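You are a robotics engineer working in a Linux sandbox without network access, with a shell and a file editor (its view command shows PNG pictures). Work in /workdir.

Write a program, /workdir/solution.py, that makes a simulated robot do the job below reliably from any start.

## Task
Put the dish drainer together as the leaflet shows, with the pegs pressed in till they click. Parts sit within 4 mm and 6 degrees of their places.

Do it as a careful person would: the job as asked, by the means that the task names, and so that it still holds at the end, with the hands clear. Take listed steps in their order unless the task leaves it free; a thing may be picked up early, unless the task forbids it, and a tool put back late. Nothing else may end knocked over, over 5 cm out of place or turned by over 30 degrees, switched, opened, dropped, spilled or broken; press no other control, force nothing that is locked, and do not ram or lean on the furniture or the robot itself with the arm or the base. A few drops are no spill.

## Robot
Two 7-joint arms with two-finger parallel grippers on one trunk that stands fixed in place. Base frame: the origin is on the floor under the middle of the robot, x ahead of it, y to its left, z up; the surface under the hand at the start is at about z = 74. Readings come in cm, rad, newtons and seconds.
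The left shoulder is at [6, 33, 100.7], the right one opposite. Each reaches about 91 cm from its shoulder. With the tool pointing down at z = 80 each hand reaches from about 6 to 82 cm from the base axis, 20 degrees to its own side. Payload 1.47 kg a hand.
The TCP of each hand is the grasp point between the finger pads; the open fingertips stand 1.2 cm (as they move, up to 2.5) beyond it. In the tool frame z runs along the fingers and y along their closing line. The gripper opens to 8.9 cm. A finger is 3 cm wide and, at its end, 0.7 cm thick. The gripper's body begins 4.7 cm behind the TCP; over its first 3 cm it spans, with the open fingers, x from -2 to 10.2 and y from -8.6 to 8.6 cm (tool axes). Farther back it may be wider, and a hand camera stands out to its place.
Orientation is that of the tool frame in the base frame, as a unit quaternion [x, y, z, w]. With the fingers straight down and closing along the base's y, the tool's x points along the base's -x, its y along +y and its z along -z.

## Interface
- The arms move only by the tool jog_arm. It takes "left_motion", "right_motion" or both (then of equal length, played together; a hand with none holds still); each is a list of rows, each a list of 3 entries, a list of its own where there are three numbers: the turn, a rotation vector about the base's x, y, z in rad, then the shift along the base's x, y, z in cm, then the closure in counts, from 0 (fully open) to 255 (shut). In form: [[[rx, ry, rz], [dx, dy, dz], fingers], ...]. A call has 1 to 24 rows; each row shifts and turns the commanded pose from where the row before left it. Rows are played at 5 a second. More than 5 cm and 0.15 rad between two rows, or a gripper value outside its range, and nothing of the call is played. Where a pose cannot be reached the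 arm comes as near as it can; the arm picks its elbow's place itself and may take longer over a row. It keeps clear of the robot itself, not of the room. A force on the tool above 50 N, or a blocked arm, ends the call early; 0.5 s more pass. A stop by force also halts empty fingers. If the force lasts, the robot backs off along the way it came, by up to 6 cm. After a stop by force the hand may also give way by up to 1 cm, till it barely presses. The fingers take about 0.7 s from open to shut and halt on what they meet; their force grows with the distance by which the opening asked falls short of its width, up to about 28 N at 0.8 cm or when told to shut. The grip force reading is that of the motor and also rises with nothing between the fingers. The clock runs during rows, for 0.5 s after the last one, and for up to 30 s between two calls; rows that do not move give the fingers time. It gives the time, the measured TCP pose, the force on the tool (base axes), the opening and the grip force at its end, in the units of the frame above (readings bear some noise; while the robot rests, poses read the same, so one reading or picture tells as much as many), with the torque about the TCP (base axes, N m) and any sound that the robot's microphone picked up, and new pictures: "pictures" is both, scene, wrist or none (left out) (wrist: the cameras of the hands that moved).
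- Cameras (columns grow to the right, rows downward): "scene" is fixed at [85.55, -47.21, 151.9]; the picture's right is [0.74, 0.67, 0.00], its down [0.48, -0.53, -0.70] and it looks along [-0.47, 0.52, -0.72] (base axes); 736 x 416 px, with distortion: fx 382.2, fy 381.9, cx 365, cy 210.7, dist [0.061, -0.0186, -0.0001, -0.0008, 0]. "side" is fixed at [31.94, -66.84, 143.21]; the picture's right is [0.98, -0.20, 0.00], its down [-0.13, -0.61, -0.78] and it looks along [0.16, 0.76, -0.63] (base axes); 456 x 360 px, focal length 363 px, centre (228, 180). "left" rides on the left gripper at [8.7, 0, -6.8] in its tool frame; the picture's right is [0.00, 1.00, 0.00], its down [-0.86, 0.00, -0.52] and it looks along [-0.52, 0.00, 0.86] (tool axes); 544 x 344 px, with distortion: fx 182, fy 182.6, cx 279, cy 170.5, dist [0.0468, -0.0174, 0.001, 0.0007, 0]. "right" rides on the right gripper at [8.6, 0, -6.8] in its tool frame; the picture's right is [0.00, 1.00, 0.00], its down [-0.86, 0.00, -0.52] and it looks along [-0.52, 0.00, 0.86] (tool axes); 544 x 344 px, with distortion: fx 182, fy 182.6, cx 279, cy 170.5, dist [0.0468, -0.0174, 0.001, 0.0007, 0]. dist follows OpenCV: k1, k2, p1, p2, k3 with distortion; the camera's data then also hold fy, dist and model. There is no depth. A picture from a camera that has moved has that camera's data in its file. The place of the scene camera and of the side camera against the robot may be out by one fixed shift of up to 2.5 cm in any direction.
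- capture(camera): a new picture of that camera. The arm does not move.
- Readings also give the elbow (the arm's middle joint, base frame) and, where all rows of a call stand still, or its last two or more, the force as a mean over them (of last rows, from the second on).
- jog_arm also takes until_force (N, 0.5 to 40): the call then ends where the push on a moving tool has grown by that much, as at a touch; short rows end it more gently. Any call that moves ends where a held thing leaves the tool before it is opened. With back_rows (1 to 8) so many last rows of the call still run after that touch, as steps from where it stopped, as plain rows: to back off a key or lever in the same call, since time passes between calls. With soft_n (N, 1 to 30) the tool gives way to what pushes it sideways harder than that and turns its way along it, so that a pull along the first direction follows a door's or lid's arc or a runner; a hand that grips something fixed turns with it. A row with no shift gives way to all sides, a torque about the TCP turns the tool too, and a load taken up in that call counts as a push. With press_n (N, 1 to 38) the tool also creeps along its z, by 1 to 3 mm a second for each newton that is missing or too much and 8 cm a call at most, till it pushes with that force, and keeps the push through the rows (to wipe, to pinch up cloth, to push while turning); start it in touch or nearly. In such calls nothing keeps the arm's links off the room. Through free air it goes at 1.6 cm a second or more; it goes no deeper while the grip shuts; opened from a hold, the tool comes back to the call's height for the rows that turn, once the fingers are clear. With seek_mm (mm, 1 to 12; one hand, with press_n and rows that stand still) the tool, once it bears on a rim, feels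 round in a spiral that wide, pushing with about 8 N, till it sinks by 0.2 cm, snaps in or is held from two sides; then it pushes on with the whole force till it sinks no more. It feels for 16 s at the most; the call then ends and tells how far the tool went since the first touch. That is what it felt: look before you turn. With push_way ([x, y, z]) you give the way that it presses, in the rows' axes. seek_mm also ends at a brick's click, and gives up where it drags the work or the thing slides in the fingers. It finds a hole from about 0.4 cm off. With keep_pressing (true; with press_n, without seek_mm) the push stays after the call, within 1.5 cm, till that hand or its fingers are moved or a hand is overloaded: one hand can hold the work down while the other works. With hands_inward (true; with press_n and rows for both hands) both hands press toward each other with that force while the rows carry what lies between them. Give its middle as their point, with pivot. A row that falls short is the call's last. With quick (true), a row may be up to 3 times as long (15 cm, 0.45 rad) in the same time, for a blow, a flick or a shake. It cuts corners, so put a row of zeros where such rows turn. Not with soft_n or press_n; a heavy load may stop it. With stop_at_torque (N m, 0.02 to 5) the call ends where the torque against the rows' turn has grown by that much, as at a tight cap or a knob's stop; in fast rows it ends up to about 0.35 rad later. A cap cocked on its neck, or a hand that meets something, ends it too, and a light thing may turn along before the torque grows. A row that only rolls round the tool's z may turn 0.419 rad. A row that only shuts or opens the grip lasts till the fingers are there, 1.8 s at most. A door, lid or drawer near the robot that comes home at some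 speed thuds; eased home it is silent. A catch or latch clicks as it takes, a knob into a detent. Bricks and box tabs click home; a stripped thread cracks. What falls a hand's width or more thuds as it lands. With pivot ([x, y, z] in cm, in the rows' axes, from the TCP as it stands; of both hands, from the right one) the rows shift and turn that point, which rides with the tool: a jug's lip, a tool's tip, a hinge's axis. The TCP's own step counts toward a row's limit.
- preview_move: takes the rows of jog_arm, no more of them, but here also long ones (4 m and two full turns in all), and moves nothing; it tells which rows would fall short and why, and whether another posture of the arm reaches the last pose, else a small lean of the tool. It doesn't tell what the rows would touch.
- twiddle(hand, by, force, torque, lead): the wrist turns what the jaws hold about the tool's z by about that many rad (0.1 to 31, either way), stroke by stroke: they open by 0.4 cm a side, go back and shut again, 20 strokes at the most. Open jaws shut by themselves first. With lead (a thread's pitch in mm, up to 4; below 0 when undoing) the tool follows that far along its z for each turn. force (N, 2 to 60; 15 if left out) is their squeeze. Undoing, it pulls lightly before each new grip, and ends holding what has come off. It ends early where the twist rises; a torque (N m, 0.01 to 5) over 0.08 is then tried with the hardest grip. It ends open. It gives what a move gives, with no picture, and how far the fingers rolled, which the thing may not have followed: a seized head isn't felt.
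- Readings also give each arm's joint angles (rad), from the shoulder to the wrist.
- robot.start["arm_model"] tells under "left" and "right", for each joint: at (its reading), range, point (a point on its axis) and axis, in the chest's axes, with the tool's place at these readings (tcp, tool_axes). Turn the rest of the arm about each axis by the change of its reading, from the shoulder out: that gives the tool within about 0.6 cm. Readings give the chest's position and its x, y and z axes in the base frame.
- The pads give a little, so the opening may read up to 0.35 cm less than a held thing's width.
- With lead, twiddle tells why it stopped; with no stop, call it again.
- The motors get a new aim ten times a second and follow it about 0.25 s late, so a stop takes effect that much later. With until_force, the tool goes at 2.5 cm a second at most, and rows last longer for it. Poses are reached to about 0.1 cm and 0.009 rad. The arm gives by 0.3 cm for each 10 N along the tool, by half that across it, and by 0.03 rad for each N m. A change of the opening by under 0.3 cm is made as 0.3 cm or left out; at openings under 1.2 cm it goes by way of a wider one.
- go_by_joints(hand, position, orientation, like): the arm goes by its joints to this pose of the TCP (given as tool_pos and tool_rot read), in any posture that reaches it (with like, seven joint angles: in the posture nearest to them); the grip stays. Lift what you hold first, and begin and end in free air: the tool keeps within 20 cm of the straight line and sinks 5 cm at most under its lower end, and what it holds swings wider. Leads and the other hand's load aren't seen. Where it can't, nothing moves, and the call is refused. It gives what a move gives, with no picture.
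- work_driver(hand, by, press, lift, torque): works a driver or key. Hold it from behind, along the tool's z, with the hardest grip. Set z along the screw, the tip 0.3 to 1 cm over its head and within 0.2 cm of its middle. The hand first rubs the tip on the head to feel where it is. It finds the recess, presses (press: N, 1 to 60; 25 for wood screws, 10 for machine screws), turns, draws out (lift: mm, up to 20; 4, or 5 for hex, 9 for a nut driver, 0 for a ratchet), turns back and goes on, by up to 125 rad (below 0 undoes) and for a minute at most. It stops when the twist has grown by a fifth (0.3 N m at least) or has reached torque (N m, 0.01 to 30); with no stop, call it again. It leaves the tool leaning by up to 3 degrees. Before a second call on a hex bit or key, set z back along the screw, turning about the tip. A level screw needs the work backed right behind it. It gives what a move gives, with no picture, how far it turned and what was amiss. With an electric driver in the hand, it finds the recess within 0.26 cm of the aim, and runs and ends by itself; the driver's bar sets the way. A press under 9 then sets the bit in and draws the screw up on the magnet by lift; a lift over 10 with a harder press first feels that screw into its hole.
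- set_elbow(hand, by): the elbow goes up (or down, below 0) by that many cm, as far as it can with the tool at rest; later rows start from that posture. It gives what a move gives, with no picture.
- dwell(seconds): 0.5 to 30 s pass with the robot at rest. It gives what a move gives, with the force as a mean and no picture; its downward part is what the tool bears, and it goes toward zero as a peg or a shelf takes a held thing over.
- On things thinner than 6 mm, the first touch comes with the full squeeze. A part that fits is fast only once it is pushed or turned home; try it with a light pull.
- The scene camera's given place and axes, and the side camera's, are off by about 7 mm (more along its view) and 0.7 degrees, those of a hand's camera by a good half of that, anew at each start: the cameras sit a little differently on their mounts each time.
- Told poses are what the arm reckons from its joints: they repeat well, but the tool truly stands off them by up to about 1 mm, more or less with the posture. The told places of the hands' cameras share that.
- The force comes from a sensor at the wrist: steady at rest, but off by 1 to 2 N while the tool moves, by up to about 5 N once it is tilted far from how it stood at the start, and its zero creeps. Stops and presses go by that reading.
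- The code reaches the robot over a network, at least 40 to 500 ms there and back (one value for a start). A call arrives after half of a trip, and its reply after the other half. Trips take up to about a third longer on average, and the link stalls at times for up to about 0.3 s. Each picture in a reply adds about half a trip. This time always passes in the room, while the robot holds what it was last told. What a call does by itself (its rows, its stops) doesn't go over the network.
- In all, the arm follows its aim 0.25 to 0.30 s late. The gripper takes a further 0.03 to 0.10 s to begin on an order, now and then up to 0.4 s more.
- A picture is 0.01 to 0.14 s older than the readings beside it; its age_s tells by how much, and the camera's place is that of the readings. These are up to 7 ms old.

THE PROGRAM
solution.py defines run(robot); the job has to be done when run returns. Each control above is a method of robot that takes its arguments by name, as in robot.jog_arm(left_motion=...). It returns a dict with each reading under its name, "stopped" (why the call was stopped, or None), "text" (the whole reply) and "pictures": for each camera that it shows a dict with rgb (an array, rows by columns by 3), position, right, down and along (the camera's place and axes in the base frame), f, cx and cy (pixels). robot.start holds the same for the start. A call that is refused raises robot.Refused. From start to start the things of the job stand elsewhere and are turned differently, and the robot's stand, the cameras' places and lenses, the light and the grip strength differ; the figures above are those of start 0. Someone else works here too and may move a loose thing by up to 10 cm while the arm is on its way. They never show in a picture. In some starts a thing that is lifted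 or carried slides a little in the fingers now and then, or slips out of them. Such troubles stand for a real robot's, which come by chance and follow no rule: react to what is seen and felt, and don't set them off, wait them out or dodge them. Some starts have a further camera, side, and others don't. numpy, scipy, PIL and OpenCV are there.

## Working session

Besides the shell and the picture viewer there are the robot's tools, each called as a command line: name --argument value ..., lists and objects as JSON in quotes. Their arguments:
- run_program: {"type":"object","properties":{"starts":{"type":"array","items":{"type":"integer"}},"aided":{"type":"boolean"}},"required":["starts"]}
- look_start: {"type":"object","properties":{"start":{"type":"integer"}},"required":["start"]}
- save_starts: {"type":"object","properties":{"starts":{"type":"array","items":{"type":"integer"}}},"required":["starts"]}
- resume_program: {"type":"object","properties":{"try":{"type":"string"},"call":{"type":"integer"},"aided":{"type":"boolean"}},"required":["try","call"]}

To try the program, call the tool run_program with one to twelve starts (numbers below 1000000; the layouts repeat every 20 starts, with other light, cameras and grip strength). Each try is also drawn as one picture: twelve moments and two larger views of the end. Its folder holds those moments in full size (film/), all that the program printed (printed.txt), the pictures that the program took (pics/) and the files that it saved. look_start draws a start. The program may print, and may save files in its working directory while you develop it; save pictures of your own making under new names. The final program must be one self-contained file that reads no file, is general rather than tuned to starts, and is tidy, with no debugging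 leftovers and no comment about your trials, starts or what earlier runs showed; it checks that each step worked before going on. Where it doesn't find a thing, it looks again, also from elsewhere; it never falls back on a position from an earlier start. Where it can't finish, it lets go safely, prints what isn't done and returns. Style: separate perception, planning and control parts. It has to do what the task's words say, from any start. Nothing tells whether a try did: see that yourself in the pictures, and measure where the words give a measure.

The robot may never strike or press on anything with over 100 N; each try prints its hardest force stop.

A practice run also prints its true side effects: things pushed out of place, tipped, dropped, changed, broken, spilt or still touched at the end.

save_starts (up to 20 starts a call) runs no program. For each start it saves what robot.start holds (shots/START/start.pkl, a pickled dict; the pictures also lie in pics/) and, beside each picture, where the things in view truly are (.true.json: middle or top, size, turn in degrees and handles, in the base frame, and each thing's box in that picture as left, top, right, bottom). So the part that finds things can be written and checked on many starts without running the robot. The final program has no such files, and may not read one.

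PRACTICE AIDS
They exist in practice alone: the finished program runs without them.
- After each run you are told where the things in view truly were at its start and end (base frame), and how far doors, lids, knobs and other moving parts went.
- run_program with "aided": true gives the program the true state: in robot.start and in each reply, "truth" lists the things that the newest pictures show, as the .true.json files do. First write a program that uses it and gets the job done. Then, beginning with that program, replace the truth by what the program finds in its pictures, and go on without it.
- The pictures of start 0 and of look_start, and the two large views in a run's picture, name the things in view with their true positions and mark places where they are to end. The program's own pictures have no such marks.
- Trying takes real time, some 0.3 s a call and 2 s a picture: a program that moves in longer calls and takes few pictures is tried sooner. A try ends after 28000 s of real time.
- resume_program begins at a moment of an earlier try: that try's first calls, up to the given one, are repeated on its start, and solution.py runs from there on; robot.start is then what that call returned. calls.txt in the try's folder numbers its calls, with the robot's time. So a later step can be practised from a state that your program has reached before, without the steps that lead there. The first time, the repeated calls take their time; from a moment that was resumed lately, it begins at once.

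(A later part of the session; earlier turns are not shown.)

View /tmp/m.png

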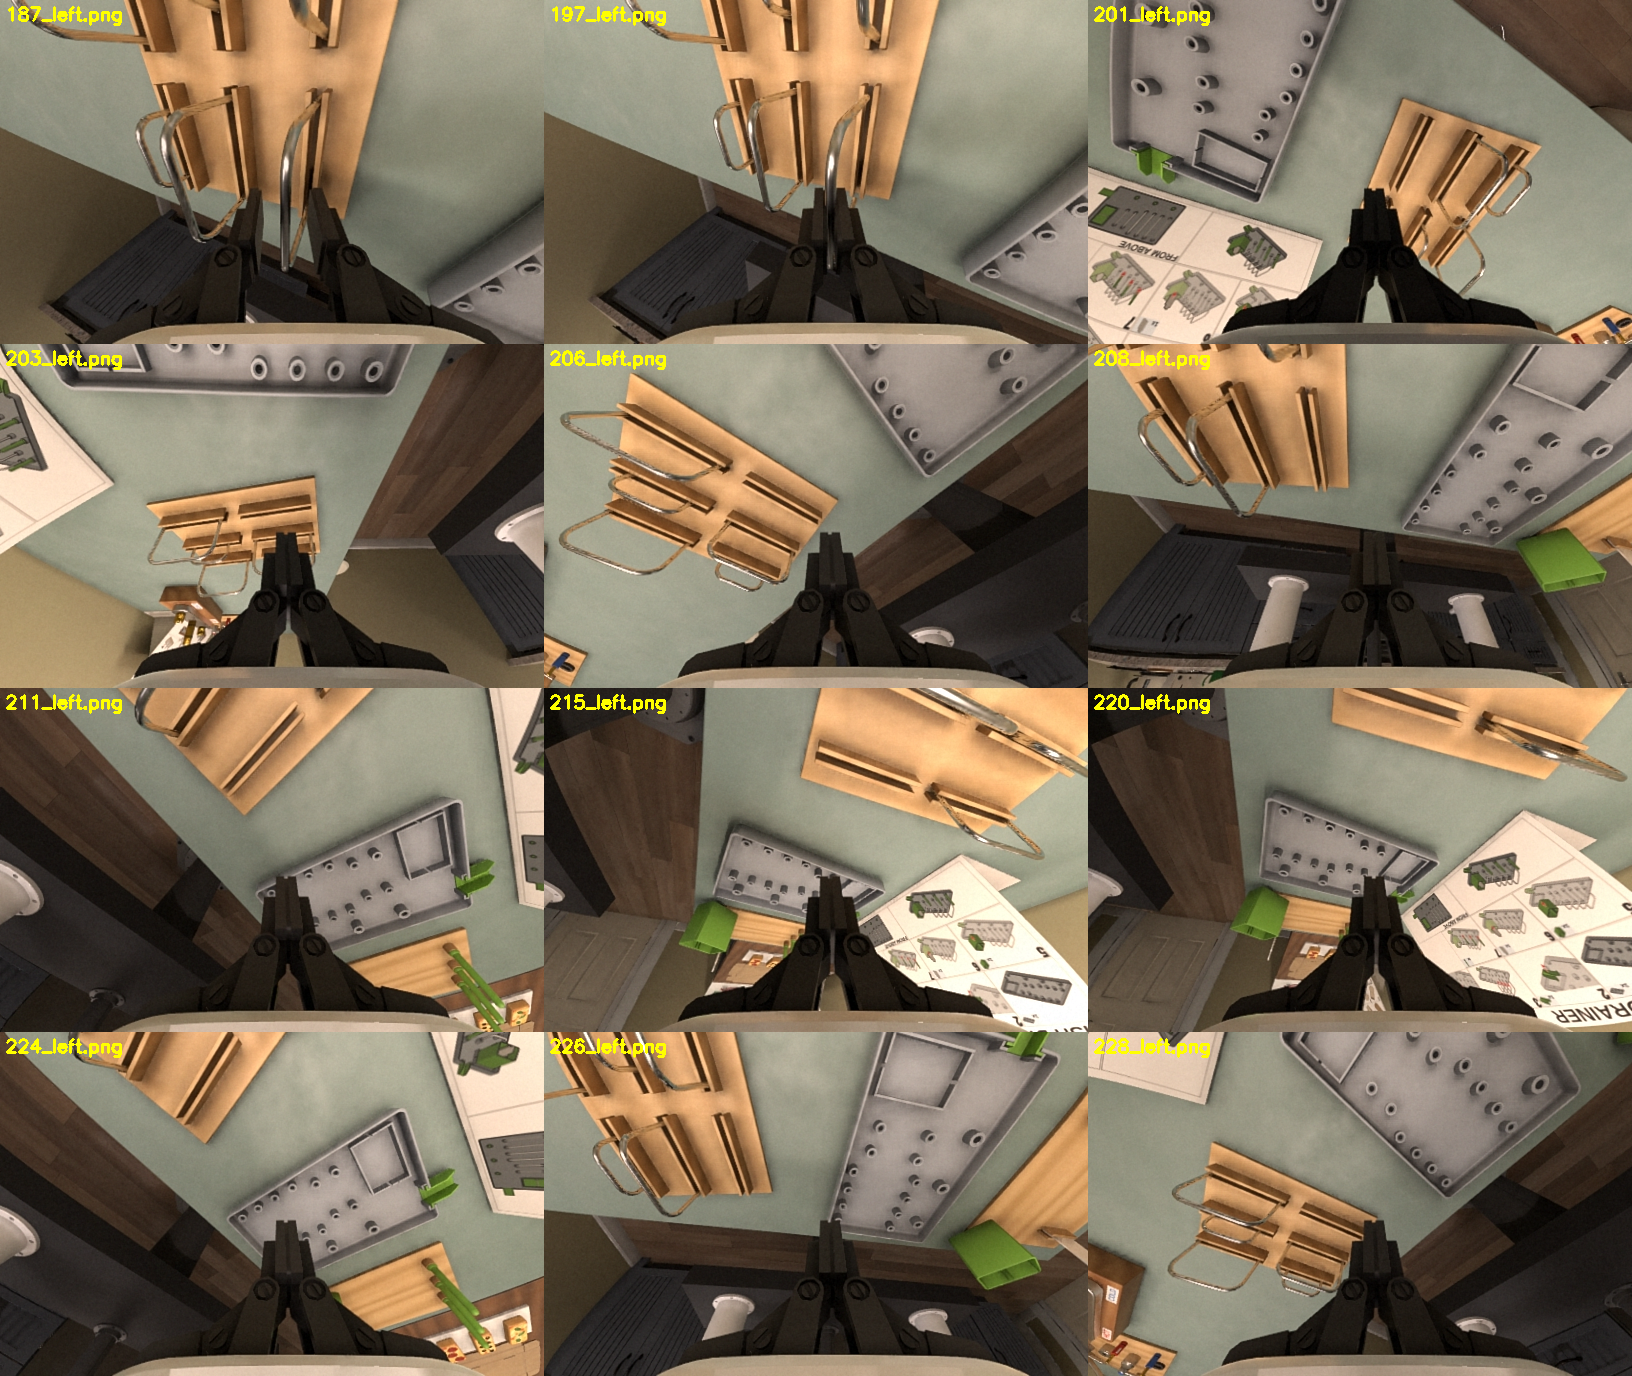

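```bash
cd /workdir; sed -n 1,330p src/c_perception.py
```

```text
# ====================================================================================== perception

WORK_AREA = ((28.0, -55.0), (78.0, 62.0))   # where the base and the boards are sought

# A hue is (greenness, warmth), made from ln green/red and ln green/blue. Sun and shade change the warmth alone.
HUE_AXES = np.array([[0.8, 0.6], [-0.6, 0.8]], np.float32)


def ramp(values, low, high):
    return np.clip((values - low) / (high - low), 0, 1)


def over_grain(values):
    return values - 2 * np.median(values)


@dataclass
class Camera:
    """What has been learnt about a hand's camera."""
    mount: np.ndarray = field(default_factory=lambda: np.eye(4))    # its true pose in the frame of its told pose
    table: np.ndarray = field(default_factory=lambda: np.zeros(3))  # hue and brightness of the table in its pictures
    calibrated: bool = False


class View:
    """A picture from a hand's camera, with the pose that it was taken from."""

    def __init__(self, picture, tool, opening, camera):
        axes = np.c_[picture["right"], picture["down"], picture["along"]]
        self.told = frame(Rotation.from_matrix(axes).as_matrix(), picture["position"])
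        self.camera = camera
        self.focal = np.array([picture["f"], picture.get("fy", picture["f"])])
        self.centre = np.array([picture["cx"], picture["cy"]])
        self.distortion = picture.get("dist", (0, 0, 0, 0, 0))
        self.rgb = cv2.GaussianBlur(picture["rgb"].astype(np.float32), (0, 0), 0.6)
        self.light = cv2.GaussianBlur(130 * (picture["rgb"] / np.float32(130)) ** 2.2, (0, 0), 0.6)
        self.grey = np.log(self.rgb.mean(axis=2) + 8)
        red, green, blue = np.moveaxis(np.log(self.rgb + 4), -1, 0)
        self.hue = np.stack([green - red, green - blue], -1) @ HUE_AXES.T
        self.tool = tool
        self.free = np.pad(np.ones(np.array(self.grey.shape) - 4, np.uint8), 2)     # 1 where the picture is of use
        self.free = self.without_hand(tool, gripper_boxes(opening)[:17]).free
        self.shades = {}

    @property
    def eye(self):
        return (self.told @ self.camera.mount)[:3, 3]

    def moved(self, change):
        view = copy.copy(self)
        view.told = change @ self.told
        return view

    def without_solids(self, solids):
        """The view with some convex things, given by their corners, left out."""
        view, covered = copy.copy(self), np.zeros_like(self.free)
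        for corners in solids:
            if carry(inv(self.told), corners)[:, 2].max() > 0:
                cv2.fillConvexPoly(covered, cv2.convexHull(np.clip(self.project(corners), -3000, 3000).astype(np.int32)), 1)
        view.free = self.free * (1 - cv2.dilate(covered, np.ones((5, 5), np.uint8)))
        return view

    def without_hand(self, tool, boxes):
        return self.without_solids([carry(tool, grid(*box.T)) for box in boxes])

    def without(self, points):
        """The view with the things at these points left out."""
        view = copy.copy(self)
        view.free = self.free.copy()
        for (u, v), scale in zip(np.clip(self.project(points), -3000, 3000), self.scale(points)):
            cv2.circle(view.free, (round(u), round(v)), math.ceil(min(0.33 * scale, 12)), 0, -1)
        return view

    def shade(self, name):
        key = (name, *self.camera.table)
        if key not in self.shades:
            self.shades[key] = self.likeness(name)
        return self.shades[key]

    def likeness(self, name):
        """How much each pixel looks like the named stuff, from 0 to 1."""
        greener, warmer = np.moveaxis(self.hue - self.camera.table[:2], -1, 0)
        smooth, lighter = cv2.GaussianBlur(greener, (0, 0), 1.0), self.grey - self.camera.table[2]
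        neutral = ramp(abs(smooth + 0.11), 0.08, 0.05) * ramp(abs(warmer), 0.33, 0.23)
        return {"green": lambda: ramp(1.1 * greener - 0.2 * warmer, 0.09, 0.29) * ramp(0.6 * greener + 0.8 * warmer, 0.12, 0.32),
                "wood": lambda: ramp(warmer, 0.18, 0.3) * ramp(greener, 0.18, 0.06) * ramp(lighter, -0.7, -0.4),
                "table": lambda: ramp(abs(smooth), 0.07, 0.04) * ramp(abs(warmer), 0.33, 0.23) * ramp(lighter, -0.9, -0.6),
                "base": lambda: neutral * ramp(lighter, -0.8, -0.6),
                "paper": lambda: neutral * ramp(lighter, -0.1, 0.25),
                "metal": lambda: ramp(smooth, -0.03, -0.07) * ramp(warmer, 0.26, 0.12),
                "chrome": lambda: ramp(over_grain(self.whiter(7)), 0, 0.2) ** 0.6 * ramp(warmer, 0.34, 0.2),
                "cream": lambda: (ramp(self.whiter(61), 0.2, 0.4) * ramp(warmer, 0.34, 0.2) * ramp(smooth, -0.02, -0.06)
                                  * ramp(cv2.GaussianBlur(warmer, (0, 0), 1.0) + 0.1 * lighter, 0.02, 0.06))}[name]().astype(np.float32)

    def whiter(self, width):
        """By how much things narrower than `width` pixels are whiter than what surrounds them."""
        return cv2.morphologyEx(np.log(self.rgb.min(axis=2) + 15), cv2.MORPH_TOPHAT, cv2.getStructuringElement(cv2.MORPH_ELLIPSE, (width, width)))

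    def scale(self, points):
        """Pixels to the cm at the points."""
        return self.focal[0] / np.maximum(carry(inv(self.told @ self.camera.mount), points)[:, 2], 1.0)

    def project(self, points, mount=None):
        local = carry(inv(self.told @ (self.camera.mount if mount is None else mount)), points)
        x, y = np.moveaxis(local[..., :2] / np.maximum(local[..., 2:], 0.3), -1, 0)
        k1, k2, p1, p2, k3 = self.distortion
        r = np.minimum(x * x + y * y, 3.6)
        gain = 1 + r * (k1 + r * (k2 + r * k3))
        bent = np.stack([x * gain + 2 * p1 * x * y + p2 * (r + 2 * x * x), y * gain + p1 * (r + 2 * y * y) + 2 * p2 * x * y], -1)
        return bent * self.focal + self.centre

    @staticmethod
    def sample(image, pixels):
        if image.ndim == 3:
            return np.stack([View.sample(layer, pixels) for layer in np.moveaxis(image, -1, 0)], -1)
        return ndimage.map_coordinates(image, np.moveaxis(pixels, -1, 0)[::-1], order=1, mode="nearest", output=np.float32)

    def shows(self, points, cloud=None, margin=0.5):
        """Which points lie in the picture, hidden neither by the hand nor by a cloud of surface points."""
        seen = self.sample(self.free, self.project(points)) > 0.99
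        if cloud is not None and len(cloud) and seen.any():
            rays, others = points[seen] - self.eye, cloud - self.eye
            lengths = norm(rays, axis=1)[:, None]
            along = (rays / lengths) @ others.T
            across = (others ** 2).sum(axis=1) - along ** 2
            seen[seen] = ~((across < margin ** 2) & (along > 0) & (along < lengths - 0.3)).any(axis=1)
        return seen


def peaks(rows):
    """Where each row of values has its maximum, between the samples; nan for a maximum at an end."""
    k = rows.argmax(axis=1)
    inner = np.clip(k, 1, rows.shape[1] - 2)
    before, at, after = (rows[np.arange(len(rows)), inner + d] for d in (-1, 0, 1))
    return np.where(k == inner, k + 0.5 * (before - after) / np.minimum(before - 2 * at + after, -1e-9), np.nan)


def square_to(vectors):
    return unit(vectors[:, ::-1] * (1, -1))


# ------------------------------------------------------------------------ fitting a model to pictures

@dataclass
class Marks:
    """Points of a model that were looked for in one view. Each is to lie on a line of the picture."""
    view: View
    points: np.ndarray          # in the model's frame
    pixels: np.ndarray          # a pixel on the line; nan where none was found
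    normals: np.ndarray         # across the line
    noise: float                # in pixels

    def __post_init__(self):
        found = np.isfinite(self.pixels[:, 0])
        self.sought = len(found)
        self.points, self.pixels, self.normals = self.points[found], self.pixels[found], self.normals[found]

    def errors(self, pose, mount=None):
        return ((self.view.project(carry(pose, self.points), mount) - self.pixels) * self.normals).sum(axis=1)

    def matched(self, pose):
        return int((abs(self.errors(pose)) < 1.2).sum())


@dataclass
class Fit:
    pose: np.ndarray
    sought: int
    matched: int
    doubt: np.ndarray           # standard deviations of the turn and of the shift, in the model's frame

    @property
    def share(self):
        return self.matched / max(self.sought, 1)


def solve(misfit, state, spread):
    """Robust least squares, with `spread` as the deviations from zero that are to be expected of the state."""
    for _ in range(6):
        errors = misfit(state)
        slopes = np.stack([(misfit(state + 1e-4 * step) - errors) / 1e-4 for step in np.eye(len(state))], axis=1)
        weights = 1 / (1 + (errors / max(1.0, 1.5 * np.median(abs(errors)) if len(errors) else 0)) ** 2)
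        normal = slopes.T @ (slopes * weights[:, None]) + np.diag(spread ** -2.0)
        state = state - np.linalg.solve(normal, slopes.T @ (weights * errors) + state / spread ** 2)
    return state, np.sqrt(np.diag(inv(normal)))


def adjust(pose, sight, spread, reaches):
    """Moves a model till it matches the pictures. `sight(pose, reach)` gives the Marks found within `reach` cm."""
    state = np.zeros(6)
    for reach in reaches:
        marks = sight(pose @ nudge(state), reach)
        state, doubt = solve(lambda x: np.concatenate([m.errors(pose @ nudge(x)) / m.noise for m in marks] + [[]]),
                             state, np.array(spread))
    pose = pose @ nudge(state)
    return Fit(pose, sum(m.sought for m in marks), sum(m.matched(pose) for m in marks), doubt)


# ---------------------------------------------------------------------------------------- the base

def bore_marks(view, base, bores, reach, cloud=None):
    """The dark bores of the sockets, each as two marks."""
    step, places = 0.06, []
    bores = [k for k, seen in zip(bores, view.shows(carry(base, BORES[bores]), cloud, 0.8)) if seen]
    for k in bores:
        inner, slack = round(1.9 * BORE_RADII[k] / step), round(reach / step)
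        ticks = np.arange(-inner - slack, inner + slack + 1) * step
        offsets = grid(ticks, ticks, (0,)).reshape(len(ticks), len(ticks), 3)
        patch = view.sample(view.grey, view.project(carry(base, BORES[k] + offsets)))
        radius = norm(offsets, axis=2)[slack:-slack, slack:-slack]
        bright, disc = np.clip((radius - BORE_RADII[k]) / 0.25 + 0.5, 0, 1), radius <= inner * step
        match = cv2.matchTemplate(patch, ((bright - bright[disc].mean()) * disc / disc.sum()).astype(np.float32), cv2.TM_CCORR)
        i, j = np.unravel_index(match.argmax(), match.shape)
        window = patch[i:i + len(disc), j:j + len(disc)][disc]
        clear = match[i, j] > 0.02 and np.corrcoef(window, bright[disc])[0, 1] > 0.7
        places.append(BORES[k] + np.r_[peaks(np.stack([match[:, j], match[i]])) - slack, 0] * (step if clear else np.nan))
    pixels = view.project(carry(base, np.reshape(places, (-1, 3))))
    return Marks(view, np.repeat(BORES[bores], 2, axis=0), np.repeat(pixels, 2, axis=0), np.tile(np.eye(2), (len(bores), 1)), 0.4)


def level_profiles(view, image, pose, lines, ticks):
    """Profiles of an image across the level lines of a model, and the lines' normals in the picture."""
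    points, out = lines[:, 0], lines[:, 1]
    along = np.cross(UP, out)
    samples = points[:, None, None] + ticks[:, None, None] * out[:, None, None] + span(-0.4, 0.4, 0.2)[:, None] * along[:, None, None]
    tangents = view.project(carry(pose, points + 0.1 * along)) - view.project(carry(pose, points))
    return view.sample(image, view.project(carry(pose, samples))).mean(axis=2), square_to(tangents)


def rim_marks(view, base, reach, cloud=None):
    """The light top faces of the rim and of the collar."""
    step, side = 0.04, 8
    lines = BASE_LINES[view.shows(carry(base, BASE_LINES[:, 0]), cloud, 0.7)]
    slack = round(reach / step)
    profiles, normals = level_profiles(view, view.grey, base, lines, np.arange(-slack - side, slack + side + 1) * step)
    rise, fall = profiles[:, side:-side] - profiles[:, :-2 * side], profiles[:, side:-side] - profiles[:, 2 * side:]
    ridge = np.minimum(rise, fall) + 0.25 * (rise + fall)
    offsets = np.where(np.minimum(rise, fall).max(axis=1) > 0.03, (peaks(ridge) - slack) * step, np.nan)
    return Marks(view, lines[:, 0], view.project(carry(base, lines[:, 0] + offsets[:, None] * lines[:, 1])), normals, 1.5)


def fit_base(views, base, bores, cloud, load, reaches):
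    """Fits the base's pose. `cloud` and `load` (in the tool frame) are points on the things that may hide some of it."""
    clouds = [cloud if load is None else np.r_[cloud, carry(view.tool, load)] for view in views]

    def sight(pose, reach):
        return ([bore_marks(view, pose, bores, reach, hiding) for view, hiding in zip(views, clouds)]
                + [rim_marks(view, pose, reach, hiding) for view, hiding in zip(views, clouds)])

    return adjust(base, sight, (0.002, 0.002, 0.05, 1.0, 1.0, 0.08), reaches)


def calibrate(views, base):
    """Learns a camera's mount from views of the empty base. Gives the base's pose, or None."""
    spread = np.array([0.01, 0.01, 0.01, 0.5, 0.5, 1.0, 0.002, 0.002, 0.1, 2.0, 2.0, 0.3])
    state, camera = np.zeros(12), views[0].camera
    camera.mount = np.eye(4)

    def misfit(x):
        return np.concatenate([m.errors(base @ nudge(x[6:]), nudge(x[:6])) / m.noise for m in marks])

    for reach in (1.0, 0.6, 0.3):
        marks = [bore_marks(view, base @ nudge(state[6:]), range(len(BORES)), reach) for view in views]
        state, doubt = solve(misfit, state, spread)
        camera.mount = nudge(state[:6])
    if (abs(misfit(state)) < 2).sum() < 80:
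        return None
    dbg('calib', len(misfit(state)) // 2, np.median(abs(misfit(state))) * 0.4, state, doubt[:6], doubt[11])  #DBG
    camera.calibrated = True
    return base @ nudge(state[6:])


# ------------------------------------------------------------------------------ the boards and parts

STEP = 0.5      # pixels between the samples of a profile


def profiles_across(view, image, pixels, normals, ticks):
    """An image's values along the normals, averaged a little along the line."""
    along = normals[:, ::-1] * (1, -1)
    samples = pixels[:, None, None] + ticks[:, None, None] * normals[:, None, None] + np.array([-1.0, 0, 1])[:, None] * along[:, None, None]
    return view.sample(image, samples).mean(axis=2)


def edge_marks(view, pose, points, normals, reach, shade, noise):
    """Where the picture has an edge near each point, with the named shade (or anything) on its inner side."""
    places = carry(pose, points)
    pixels, reaches = view.project(places), np.maximum(reach * view.scale(places), 1.5)[:, None]
    side, slack = 4, math.ceil(reaches.max(initial=1) / STEP) + 1
    ticks = np.arange(-slack - side, slack + side + 1) * STEP
    colours, light = (profiles_across(view, image, pixels, normals, ticks) for image in (view.rgb, view.light))
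    worth, change = (norm(rows[:, side + 2:2 - side] - rows[:, side - 2:-2 - side], axis=2) for rows in (colours, light))
    worth /= 20 + colours[:, side:-side].mean(axis=2)
    if shade:
        inside = profiles_across(view, view.shade(shade), pixels, normals, ticks)
        worth *= ramp(inside[:, :-2 * side] - inside[:, 2 * side:], 0.1, 0.6)
    worth = np.minimum(worth, 0.3 + 0.1 * worth) * ramp(abs(ticks[side:-side]) / reaches, 3.0, 0) * (abs(ticks[side:-side]) <= reaches)
    near = abs(np.arange(worth.shape[1]) - worth.argmax(axis=1)[:, None]) <= 3
    offsets = np.where(worth.max(axis=1) > 0.04, (peaks(change * near) - slack) * STEP, np.nan)
    return Marks(view, points, pixels + offsets[:, None] * normals, normals, noise)


def fit_board(views, board, cloud=None):
    def sight(pose, reach):
        marks = []
        for view in views:
            points, out = np.moveaxis(BOARD_EDGES[view.shows(carry(pose, BOARD_EDGES[:, 0]), cloud)], 1, 0)
            facing = ((carry(inv(pose), view.eye) - points) * out).sum(axis=1) > 0
            points = points - facing[:, None] * BOARD_TOP * UP
            pixels = view.project(carry(pose, points))
            normals = square_to(view.project(carry(pose, points + 0.1 * np.cross(UP, out))) - pixels)
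            normals *= np.sign(((view.project(carry(pose, points + 0.1 * out)) - pixels) * normals).sum(axis=1))[:, None]
            marks.append(edge_marks(view, pose, points, normals, reach, "wood", 1.0))
        return marks

    return adjust(board, sight, (0.002, 0.002, 0.1, 2.0, 2.0, 0.05), (1.6, 0.8, 0.4))


def outline(view, kind, pose):
    """Points of a solid part that lie on its outline in the picture, and the outline's outward normals."""
    hulls, points, normals = [], [], []
    for piece in kind.pieces:
        pixels = view.project(carry(pose, piece))
        order = cv2.convexHull(pixels.astype(np.float32), returnPoints=False)[:, 0]
        corners, sides = pixels[order], pixels[np.roll(order, -1)] - pixels[order]
        outward = square_to(sides)
        outward *= np.sign(((corners - corners.mean(axis=0)) * outward).sum())
        ends = np.cumsum(norm(sides, axis=1))
        stations = np.linspace(0, ends[-1], int(np.clip(ends[-1] / 2.5, 8, 80)), endpoint=False)
        k = np.searchsorted(ends, stations)
```

save_starts --starts '[57,51]'

```text
shots/57: start.pkl, pics/000_scene.true.json, pics/000_right.true.json, pics/000_left.true.json, pics/000_side.true.json
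shots/51: start.pkl, pics/000_scene.true.json, pics/000_right.true.json, pics/000_left.true.json, pics/000_side.true.json
```

```bash
cd /workdir; sed -n 330,697p src/c_perception.py
```

```text
        k = np.searchsorted(ends, stations)
        back = ((ends[k] - stations) / np.maximum(norm(sides[k], axis=1), 1e-9))[:, None]
        hulls.append((corners, outward))
        points.append(back * piece[order[k]] + (1 - back) * piece[np.roll(order, -1)[k]])
        normals.append(outward[k])
    points, normals = np.concatenate(points), np.concatenate(normals)
    outer = np.ones(len(points), bool)
    for beyond, (corners, outward) in itertools.product((0.7, 2.0), hulls):
        probes = view.project(carry(pose, points)) + beyond * normals
        outer &= (((probes[:, None] - corners) * outward).sum(axis=2) > 0).any(axis=1)
    return points[outer], normals[outer]


def wire_marks(view, kind, pose, reach, cloud, above):
    """A chrome wire shows as a strip, as wide as the wire, in which the picture is restless and has the colour of metal."""
    wire = kind.pieces[0]
    keep = view.shows(carry(pose, wire), cloud, 0.6) & (wire[:, 2] > above)
    tangents = np.gradient(view.project(carry(pose, wire)), axis=0)
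    scale = view.scale(carry(pose, wire))
    keep &= norm(tangents, axis=1) > 0.1 * scale
    points, normals, scale = wire[keep], square_to(tangents[keep]), scale[keep, None]
    pixels, half, reaches = view.project(carry(pose, points)), WIRE_RADIUS * scale, np.maximum(reach * scale, 1.5)
    slack = math.ceil(reaches.max(initial=1) / STEP) + 1
    side = math.ceil((half.max(initial=1) + 4) / STEP)
    ticks = np.arange(-slack - side, slack + side + 1) * STEP
    colours = profiles_across(view, view.rgb, pixels, normals, ticks)
    change = norm(np.gradient(colours, STEP, axis=1), axis=2) / (20 + colours.mean(axis=2))
    beyond = abs(np.arange(-side, side + 1) * STEP) - half
    inside, rim, beside = (weights / weights.sum(axis=1, keepdims=True)
                           for weights in (ramp(beyond, 0.5, -0.5), np.exp(-beyond ** 2 / 1.2), np.exp(-(beyond - 2.8) ** 2 / 1.2)))
    cues = ((change / (change + 0.05), rim - beside), (profiles_across(view, view.shade("metal"), pixels, normals, ticks), 0.15 * (inside - beside)))
    worth = sum(np.einsum("nok,nk->no", np.lib.stride_tricks.sliding_window_view(rows, 2 * side + 1, axis=1), weights) for rows, weights in cues)
    worth *= view.sample(view.free, pixels[:, None] + ticks[side:-side, None] * normals[:, None])
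    offsets = abs(ticks[side:-side])
    best = (worth * ramp(offsets / reaches, 4.0, 0) * (offsets <= reaches)).argmax(axis=1)
    near = abs(np.arange(worth.shape[1]) - best[:, None]) <= 2
    found = np.where(worth[np.arange(len(best)), best] > 0.1, (peaks(np.where(near, worth, 0)) - slack) * STEP, np.nan)
    return Marks(view, points, pixels + found[:, None] * normals, normals, 1.0)


def part_marks(view, kind, pose, reach, cloud=None, above=-1.0):
    """Marks on a part, leaving out its foot up to the height `above`."""
    if kind in HOOPS:
        return wire_marks(view, kind, pose, reach, cloud, max(above, 0.1))
    points, normals = outline(view, kind, pose)
    seen = view.shows(carry(pose, points), cloud, 0.4) & (points[:, 2] > above)
    return edge_marks(view, pose, points[seen], normals[seen], reach, None if kind is DIVIDER else "green", 1.0)


def fit_part(views, kind, pose, pivot, spread, reaches, cloud=None, above=-1.0):
    """Fits a part's pose. `spread` is how far it may turn about, and shift along, the axes of the frame `pivot` in it."""
    def sight(pivot_pose, reach):
        marks = [part_marks(view, kind, pivot_pose @ inv(pivot), reach, cloud, above) for view in views]
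        for mark in marks:
            mark.points = carry(inv(pivot), mark.points)
        return marks

    fit = adjust(pose @ pivot, sight, spread, reaches)
    fit.pose = fit.pose @ inv(pivot)
    if kind is PEG:     # its spin doesn't show, so that stays as it was
        fit.pose = fit.pose @ turn("z", -yaw_of(inv(pose) @ fit.pose))
    return fit


def likelier(expected, *others):
    """The fit near the expected pose, unless another one is clearly better."""
    best = max(others, key=lambda fit: fit.matched * fit.share)
    return best if best.matched * best.share > 1.4 * expected.matched * expected.share + 3 else expected


def fit_upright(views, kind, pose, cloud):
    """Fits a part that stands in its holder or its seat, where it can lean, and slide along a slot."""
    above = {PEG: 1.7, DIVIDER: 3.0}.get(kind, kind.size[2] - 2.6 if kind in HOOPS else 0.2)
    spread = np.array((0.015, 0.015, 0.001, 0.08, 0.08, 0.03) if kind is PEG else (0.015, 0.003, 0.006, 0.08, 0.08, 0.03))
    wide = spread * ((5, 5, 1, 1, 1, 1) if kind is PEG else (5, 1, 1, 8, 1, 1))
    return likelier(fit_part(views, kind, pose, np.eye(4), spread, (0.5, 0.25), cloud, above),
                    fit_part(views, kind, pose, np.eye(4), wide, (1.3, 0.9, 0.5, 0.25), cloud, above))


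def fit_free(views, world, kind, pose, cloud, reaches=(1.2, 0.6, 0.3)):
    """Fits a part that rests freely, in whatever attitude."""
    pivot = shift(*kind.middle)
    fit = fit_part(views, kind, pose, pivot, (0.1, 0.1, 0.2, 0.8, 0.8, 0.5), reaches, cloud)
    floor = world.floor(carry(fit.pose, kind.cloud[kind.cloud[:, 2] == 0] * 0.9))
    if kind in (CUP, SPOUT) and tilt_of(fit.pose) < 4 and abs(fit.pose[2, 3] - floor.max()) < 0.5:
        x, y, _ = carry(fit.pose, kind.middle)
        flat = fit_part(views, kind, upright(x, y, floor.max(), yaw_of(fit.pose)), pivot, (0.001, 0.001, 0.1, 0.5, 0.5, 0.01), (0.3, 0.2), cloud)
        if flat.share > 0.85 * fit.share:
            return flat
    return fit


def offset_between(kind, a, b):
    """The farthest that any point of a part lies apart in two poses."""
    return distances(carry(a, kind.core), carry(b, kind.core)).max() if kind is PEG else norm(carry(a, kind.core) - carry(b, kind.core), axis=1).max()


def fit_in_hand(own, others, kind, held, pivot, cloud):
    """Fits a part's pose in the tool frame, in which the views are given too.

    The hand's own view tells small errors best. A slide between the pads shows only from the side, in the other views.
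    """
    rolls = kind in HOOPS
    spread = np.array((0.012 if rolls else 0.003, 0.012, 0.003, 0.06, 0.05, 0.05))
    expected = fit_part([own], kind, held, pivot, spread, (0.25, 0.2), cloud)
    if not others and expected.share > 0.5:
        return expected
    wide = spread * (10 if rolls else 1, 10, 1, 10, 1, 10)

    def fits_from(changes):
        return [fit_part([own, *others], kind, held @ pivot @ change @ inv(pivot), pivot, wide, reaches, cloud)
                for change in changes for reaches in ((1.3, 0.8, 0.5, 0.3, 0.2), (0.4, 0.3, 0.2))]

    fits = fits_from([shift(x, 0, z) for x, z in ((0, 0), (1, 0), (-1, 0), (0, 1), (0, -1))])
    if max(fit.share for fit in fits) < 0.7:
        fits += fits_from([turn("y", pitch) for pitch in (12, -12, 24, -24)] + [turn("x", roll) for roll in range(-70, 71, 10) if rolls])
    best = max(fits, key=lambda fit: fit.matched * fit.share)
    unmoved = fit_part([own, *others], kind, expected.pose, pivot, spread / 3, (0.2,), cloud)
    dbg_fits(held, kind, expected, unmoved, best)  #DBG
    sideways = abs(carry(inv(expected.pose), best.pose[:3, 3])[0])      # its own weight doesn't draw a part that way
    clearly_better = best.share > max(0.55, unmoved.share + np.interp(sideways, (0.3, 0.8), (0.13, 0.3))) and best.matched > unmoved.matched + 4
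    return best if clearly_better and offset_between(kind, best.pose, expected.pose) > 0.2 else expected


# ----------------------------------------------------------------------------- searching the table

class Survey:
    """What some views show over an area of the table, as level maps, in which to search for shapes."""

    def __init__(self, views, table, low, high, step, margin):
        self.views, self.table, self.step, self.margin = views, table, step, math.ceil(margin / step)
        self.low = np.array(low, float) - self.margin * step
        self.shape = tuple(np.ceil((np.array(high) - low) / step).astype(int) + 2 * self.margin + 1)
        self.cells = self.low + step * np.moveaxis(np.indices(self.shape), 0, -1)
        self.maps = {}

    def level(self, shade, height):
        """From -1 to 1: how much the views agree on the shade there. A green thing has to show in all of them."""
        if (shade, height) not in self.maps:
            points = np.dstack([self.cells, np.full(self.shape, self.table + height)])
            pixels = [view.project(points) for view in self.views]
            seen = np.array([view.sample(view.free, at) > 0.99 for view, at in zip(self.views, pixels)])
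            values = np.array([view.sample(view.shade(shade), at) for view, at in zip(self.views, pixels)])
            count = seen.sum(axis=0)
            mean = (values * seen).sum(axis=0) / np.maximum(count, 1)
            if shade == "green":
                mean = np.where(count > 1, 0.3 * mean + 0.7 * np.where(seen, values, 1).min(axis=0), 0)
            self.maps[shade, height] = np.where(count > 0, 2 * mean - 1, 0).astype(np.float32)
        return self.maps[shade, height]

    def search(self, probes, yaws, count=1, apart=5.0):
        """The best (score, pose) for a shape given as (shade, points, weight); the poses' z is the table's."""
        size = np.array(self.shape) - 2 * self.margin
        scores = np.zeros((len(yaws), *size), np.float32)
        for (shade, points, weight), (score, yaw) in itertools.product(probes, zip(scores, yaws)):
            for i, j, k in np.rint(carry(turn("z", yaw), points) / self.step).astype(int) + (self.margin, self.margin, 0):
                score += weight / len(points) * self.level(shade, k * self.step)[i:i + size[0], j:j + size[1]]
        cells, found = self.cells[self.margin:-self.margin, self.margin:-self.margin], []
        for _ in range(count):
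            k, i, j = np.unravel_index(scores.argmax(), scores.shape)
            found.append((float(scores[k, i, j]), upright(*cells[i, j], self.table, yaws[k])))
            scores[:, norm(cells - cells[i, j], axis=2) < apart] = -9
        return found


def learn_table(views, table):
    """Sets the camera's table colour: the greenest of the common colours in the work area."""
    points = grid(span(WORK_AREA[0][0], WORK_AREA[1][0], 1), span(WORK_AREA[0][1], WORK_AREA[1][1], 1), (table,))
    colours = np.concatenate([view.sample(cv2.blur(np.dstack([view.hue, view.grey]), (3, 3)), view.project(points[view.shows(points)]))
                              for view in views])
    counts, edges = np.histogram(colours[:, 0], bins=80, range=(-0.4, 0.4))
    counts = ndimage.gaussian_filter1d(counts.astype(float), 1.5)
    common = (counts == ndimage.maximum_filter1d(counts, 5)) & (counts > 0.25 * counts.max())
    views[0].camera.table = np.median(colours[abs(colours[:, 0] - edges[:-1][common][-1]) < 0.03], axis=0)


def rectangle_probes(shade, half, height):
    def band(offset, z):
        return rectangle_marks((0, 0), np.add(half, offset), z, 0.5, 2.0)[:, 0]

    inside = np.r_[band(-1.0, height), band(-3.5, height), band(-7.0, height)]
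    return [(shade, inside, 1.0), (shade, band(1.5, height), -0.5), ("table", band(1.5, height), 0.3)]


def find_rectangles(survey, shade, half, height, count):
    found = survey.search(rectangle_probes(shade, half, height), range(-90, 90, 3), count, apart=18)
    dbg('rect', shade, [(round(score, 2), pose[:2, 3], round(yaw_of(pose))) for score, pose in found])  #DBG
    return [pose for score, pose in found if score > 0.6]


def find_leaflet(views, table):
    """The pose of the leaflet's foot, or None."""
    def rows(lengths, across):
        return np.array([(0.59 * s, y, 0.81 * s) for s in lengths for y in across])

    probes = [("paper", rows((1.2, 3.7, 7.4, 12.3), span(-20, 20, 2)), 1.0), ("paper", rows((1.2, 3.7, 7.4, 12.3), (-23, 23)), -0.3),
              ("paper", grid((-1.5,), span(-20, 20, 2), (0,)), -0.5), ("paper", rows((1.2,), span(-20, 20, 2)), 0.5)]
    (score, pose), = Survey(views, table, (45, -40), (95, 45), 1.0, 25).search(probes, range(-45, 46, 3))
    dbg('leaflet', score, pose[:2, 3], yaw_of(pose))  #DBG
    return pose if score > 0.9 else None


def orient_base(views, pose):
    """The empty base's pose from that of its rectangle: its bores tell which way round it stands."""
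    fits = [adjust(pose @ turn("z", angle), lambda at, reach: [bore_marks(view, at, range(len(BORES)), reach) for view in views],
                   (0.002, 0.002, 0.05, 1.0, 1.0, 0.3), (1.5, 1.0, 0.6)) for angle in (0, 180)]
    dbg('orient', [(fit.matched, fit.sought) for fit in fits])  #DBG
    return max(fits, key=lambda fit: fit.matched).pose


def presence(views, kind, pose):
    """From 0 to 1: how clearly the views show the part standing in its holder at `pose`."""
    if kind not in HOOPS:
        fit = fit_part(views, kind, pose, np.eye(4), (0.01, 0.01, 0.001, 0.08, 0.08, 0.03), (0.4, 0.25), above=3.0)
        return fit.share * (fit.matched > 15)
    bar = carry(pose, kind.pieces[0][kind.pieces[0][:, 2] > kind.size[2] - 0.6])
    values = np.concatenate([view.sample(view.shade("metal"), view.project(bar[view.shows(bar)])) for view in views])
    return values.sum() / max(len(values), 15)


def stances(kind):
    """The ways in which a part may stand in its holder, the usual one first."""
    leans = [turn("x", angle) for angle in (0, 4, -4)]
    if kind is PEG:
        return leans + [turn("y", 4), turn("y", -4)]
    return [shift(x) @ lean for x in ((0, 0.7, -0.7, 1.4, -1.4) if kind is DIVIDER else (0,)) for lean in leans]


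def parts_in_holders(views, board, kinds, holders):
    """The parts that stand in the given holders of a board."""
    parts = []
    for holder in holders:
        guesses = [(kind, board @ holder @ change, 0.1 * (k > 0)) for kind in kinds for k, change in enumerate(stances(kind))]
        evidence = [presence(views, kind, pose) - doubt for kind, pose, doubt in guesses]
        dbg(' holder', [kind.name for kind in kinds], np.array(evidence))  #DBG
        if max(evidence) > 0.5:
            parts.append(Part(*guesses[np.argmax(evidence)][:2], in_holder=True))
    return parts


def find_free(views, world, kind, centre, radius):
    """The cup or the spout where it stands within `radius` of `centre`: a Fit, or None."""
    half = np.array(kind.size[:2]) / 2 if kind is CUP else np.array([2.7, 1.7])
    heights = (2.0, 4.0, 6.0, 8.0) if kind is CUP else (1.0, 2.0)

    def band(offset):
        return np.concatenate([rectangle_marks((0, 0), half + offset, z, 0.3, 1.2)[:, 0] for z in heights])

    survey = Survey(views, world.table, centre - radius, centre + radius, 0.5, 9)
    known = [part for part in world.parts if part.kind is not kind]
    cloud, fits = world.obstacles([part for part in world.parts if part not in known]), []
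    for score, pose in survey.search([("green", band(-0.5), 1.0), ("green", band(1.3), -0.7)], range(0, 180, 10), 6, apart=3):
        taken = any(norm(carry(part.pose, part.kind.middle)[:2] - pose[:2, 3]) < part.kind.size[1] / 2 + 1.2 for part in known)
        if score > 0.2 and not taken and len(fits) < 4:
            pose[2, 3] = world.floor(pose[None, :3, 3])[0]
            fits += [fit_free(views, world, kind, pose @ turn("z", angle), cloud, (1.6, 1.2, 0.8, 0.5, 0.3))
                     for angle in ((0,) if kind is CUP else (0, 180))]
            dbg(' free', kind.name, round(score, 2), pose[:2, 3], [(f.matched, f.sought, round(tilt_of(f.pose))) for f in fits[-2:]])  #DBG
    fits = [fit for fit in fits if fit.share > 0.5 and fit.matched > 40]
    return max(fits, key=lambda fit: fit.share, default=None)


def find_in_cup(views, cup, cloud):
    """The divider where it stands or leans in the cup, in the groove or beside it: a Fit, or None."""
    feet_and_tops = [(0, 0)] + [(side * foot, side * top) for side in (1, -1) for foot in (0.7, 2.4, 4.1) for top in (0.7, 2.4, 4.1)]
    fits = [fit_part(views, DIVIDER, cup @ shift(foot, 0, 0.42) @ turn("y", math.degrees(math.atan2(top - foot, 9))) @ turn("z", 90),
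                     shift(z=9), (0.06, 0.01, 0.05, 0.1, 0.5, 0.1), (0.9, 0.5, 0.25), cloud) for foot, top in feet_and_tops]
    best = max(fits, key=lambda fit: fit.matched * fit.share ** 3)
    dbg(' in cup', best.matched, best.sought, carry(inv(cup) @ best.pose, [(0, 0, 0), (0, 0, 9)]).ravel())  #DBG
    return best if best.share > 0.75 and best.matched > 50 else None


class Volume:
    """From 0 to 1, how much some views agree on a shade, throughout the space over a piece of the table."""
    STEP = 0.3

    def __init__(self, views, world, shade, centre, radius):
        self.low = np.r_[centre[:2] - radius, world.table - 0.6]
        shape = np.ceil(np.array([2 * radius, 2 * radius, PARTS_HEIGHT + 2]) / self.STEP).astype(int)
        self.cells = (self.low + self.STEP * np.moveaxis(np.indices(shape), 0, -1)).reshape(-1, 3)
        votes, voters = np.zeros((2, len(self.cells)))
        for view in views:
            u, v = np.clip(np.rint(view.project(self.cells)), 0, np.array(view.free.shape[::-1]) - 1).astype(int).T
            votes += (view.shade(shade) * view.free)[v, u]
            voters += view.free[v, u]
        barred = self.cells[:, 2] < world.floor(self.cells) - 0.2
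        if world.leaflet is not None:
            x, y, z = carry(inv(world.leaflet), self.cells).T
            barred |= (x > 0.73 * z) & (abs(y) < 22)
        self.barred = np.pad(barred.reshape(shape)[1:-1, 1:-1, 1:-1], 1, constant_values=True)
        self.values = (((votes + 0.3) / (voters + 0.8)) ** 2).reshape(shape).astype(np.float32) * ~self.barred

    def mean(self, values, matrices, origins, points):
        """The mean of the values at some points, for each of many poses."""
        places = (matrices @ points.T.astype(np.float32) + (origins - self.low).astype(np.float32)[:, :, None]) / self.STEP + 0.5
        i, j, k = (np.clip(places[:, axis].astype(np.int32), 0, size - 1) for axis, size in enumerate(values.shape))
        return values[i, j, k].mean(axis=1)

    def search(self, kind, count):
        """Distinct poses in which the part fills the shade best, found by random trial and improvement."""
        random = np.random.default_rng(0)
        core = kind.core - kind.middle
        halo = grid(*(span(low - 1.2, high + 1.2, 0.4) for low, high in zip(core.min(axis=0), core.max(axis=0))))
        halo = halo[abs(distances(halo, core) - 1.05) < 0.15]
        if kind is CUP:
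            halo = halo[np.any(abs(halo) > np.array(kind.size) / 2, axis=1)]
        odds = self.values.ravel().astype(float) ** 4
        matrices = Rotation.random(120000, random).as_matrix().astype(np.float32)
        origins = (self.cells[random.choice(len(odds), len(matrices), p=odds / odds.sum())]
                   - np.einsum("nij,nj->ni", matrices, random.choice(core, len(matrices))))
        for blur, keep, probes in ((0.7, 2000, 24), (0.4, 400, 48), (0.15, 120, 160)):
            values = ndimage.gaussian_filter(self.values, blur / self.STEP)
            allowed = np.where(self.barred, -1, values)
            inside, outside = (points[np.linspace(0, len(points) - 1, probes).astype(int)] for points in (core, halo))

            def worth(*poses):
                return self.mean(allowed, *poses, inside) - self.mean(values, *poses, outside)

            best = np.argsort(-worth(matrices, origins))[:keep]
            matrices, origins = matrices[best], origins[best]
            scores = worth(matrices, origins)
            for _ in range(60):
                swings, steps = random.normal(size=(2, keep, 3)) * blur * random.uniform(0.1, 1.2, (keep, 1))
                tried = Rotation.from_rotvec(swings / 4).as_matrix().astype(np.float32) @ matrices, origins + steps
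                new = worth(*tried)
                better = new > scores
                matrices[better], origins[better], scores[better] = tried[0][better], tried[1][better], new[better]
        found = []
        for k in np.argsort(-scores):
            pose = frame(Rotation.from_matrix(matrices[k]).as_matrix(), origins[k]) @ shift(*-kind.middle)
            if all(distances(carry(pose, kind.core), carry(other, kind.core)).max() > 0.9 for other in found):
                found.append(pose)
        return found[:count]


def upended(kind, pose):
    return pose @ shift(z=kind.size[2]) @ turn("x", 180)


def mouth_contrast(views, pose, cloud):
    """How much darker than its rim the cup's top is: above 0 if the mouth is there, below if it isn't, 0 if unseen."""
    top, contrasts = pose @ shift(z=CUP.size[2]), []
    rim = carry(top, rectangle_marks((0, 0), (4.33, 2.63), 0, 0.6, 0.4)[:, 0])
    inside = carry(top, grid(span(-3.75, 3.75, 0.4), span(-2.05, 2.05, 0.4), (0,)))
    for view in views:
        seen = [points[view.shows(points, cloud)] for points in (rim, inside)]
        if unit(carry(inv(top), view.eye))[2] > 0.2 and len(seen[0]) > 0.3 * len(rim) and len(seen[1]) > 0.4 * len(inside):
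            light, dark = (np.percentile(view.sample(view.grey, view.project(points)), 25) for points in seen)
            contrasts.append(light - dark - 0.3)
    return np.median(contrasts) if contrasts else 0.0


def find_anyhow(views, world, kind, centre, radius):
    """The best Fit for a part that lies in whatever attitude within `radius` of `centre`."""
    leaflet = [] if world.leaflet is None else carry(world.leaflet, LEAFLET_TILES)
    views = [view.without(world.lookalikes(kind)).without_solids(leaflet) for view in views]
    poses = Volume(views, world, kind.shade, centre, radius).search(kind, 6)
    if kind in (PEG, SPOUT):
        poses += [upended(kind, pose) for pose in poses[:3]]
    fits = [fit_free(views, world, kind, pose, world.obstacles(), (0.7, 0.4, 0.25)) for pose in poses]
    if kind is CUP and max(fit.share for fit in fits) < 0.7:       # a box fills much the same space whichever side is up
        poses = [pose @ shift(*kind.middle) @ turn(axis, 90) @ shift(*-kind.middle) for pose in poses[:3] for axis in "xyz"]
        fits += [fit_free(views, world, kind, pose, world.obstacles(), (2.5, 2.0, 1.2, 0.7, 0.4, 0.25)) for pose in poses]
    best = max(fits, key=lambda fit: fit.matched * fit.share ** 3)
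    if kind is CUP:
        best.pose = max(best.pose, upended(kind, best.pose), key=lambda pose: mouth_contrast(views, pose, world.obstacles()))
    dbg(' anyhow', kind.name, [(f.matched, f.sought) for f in fits], brief(kind, best.pose))  #DBG
    return best
```

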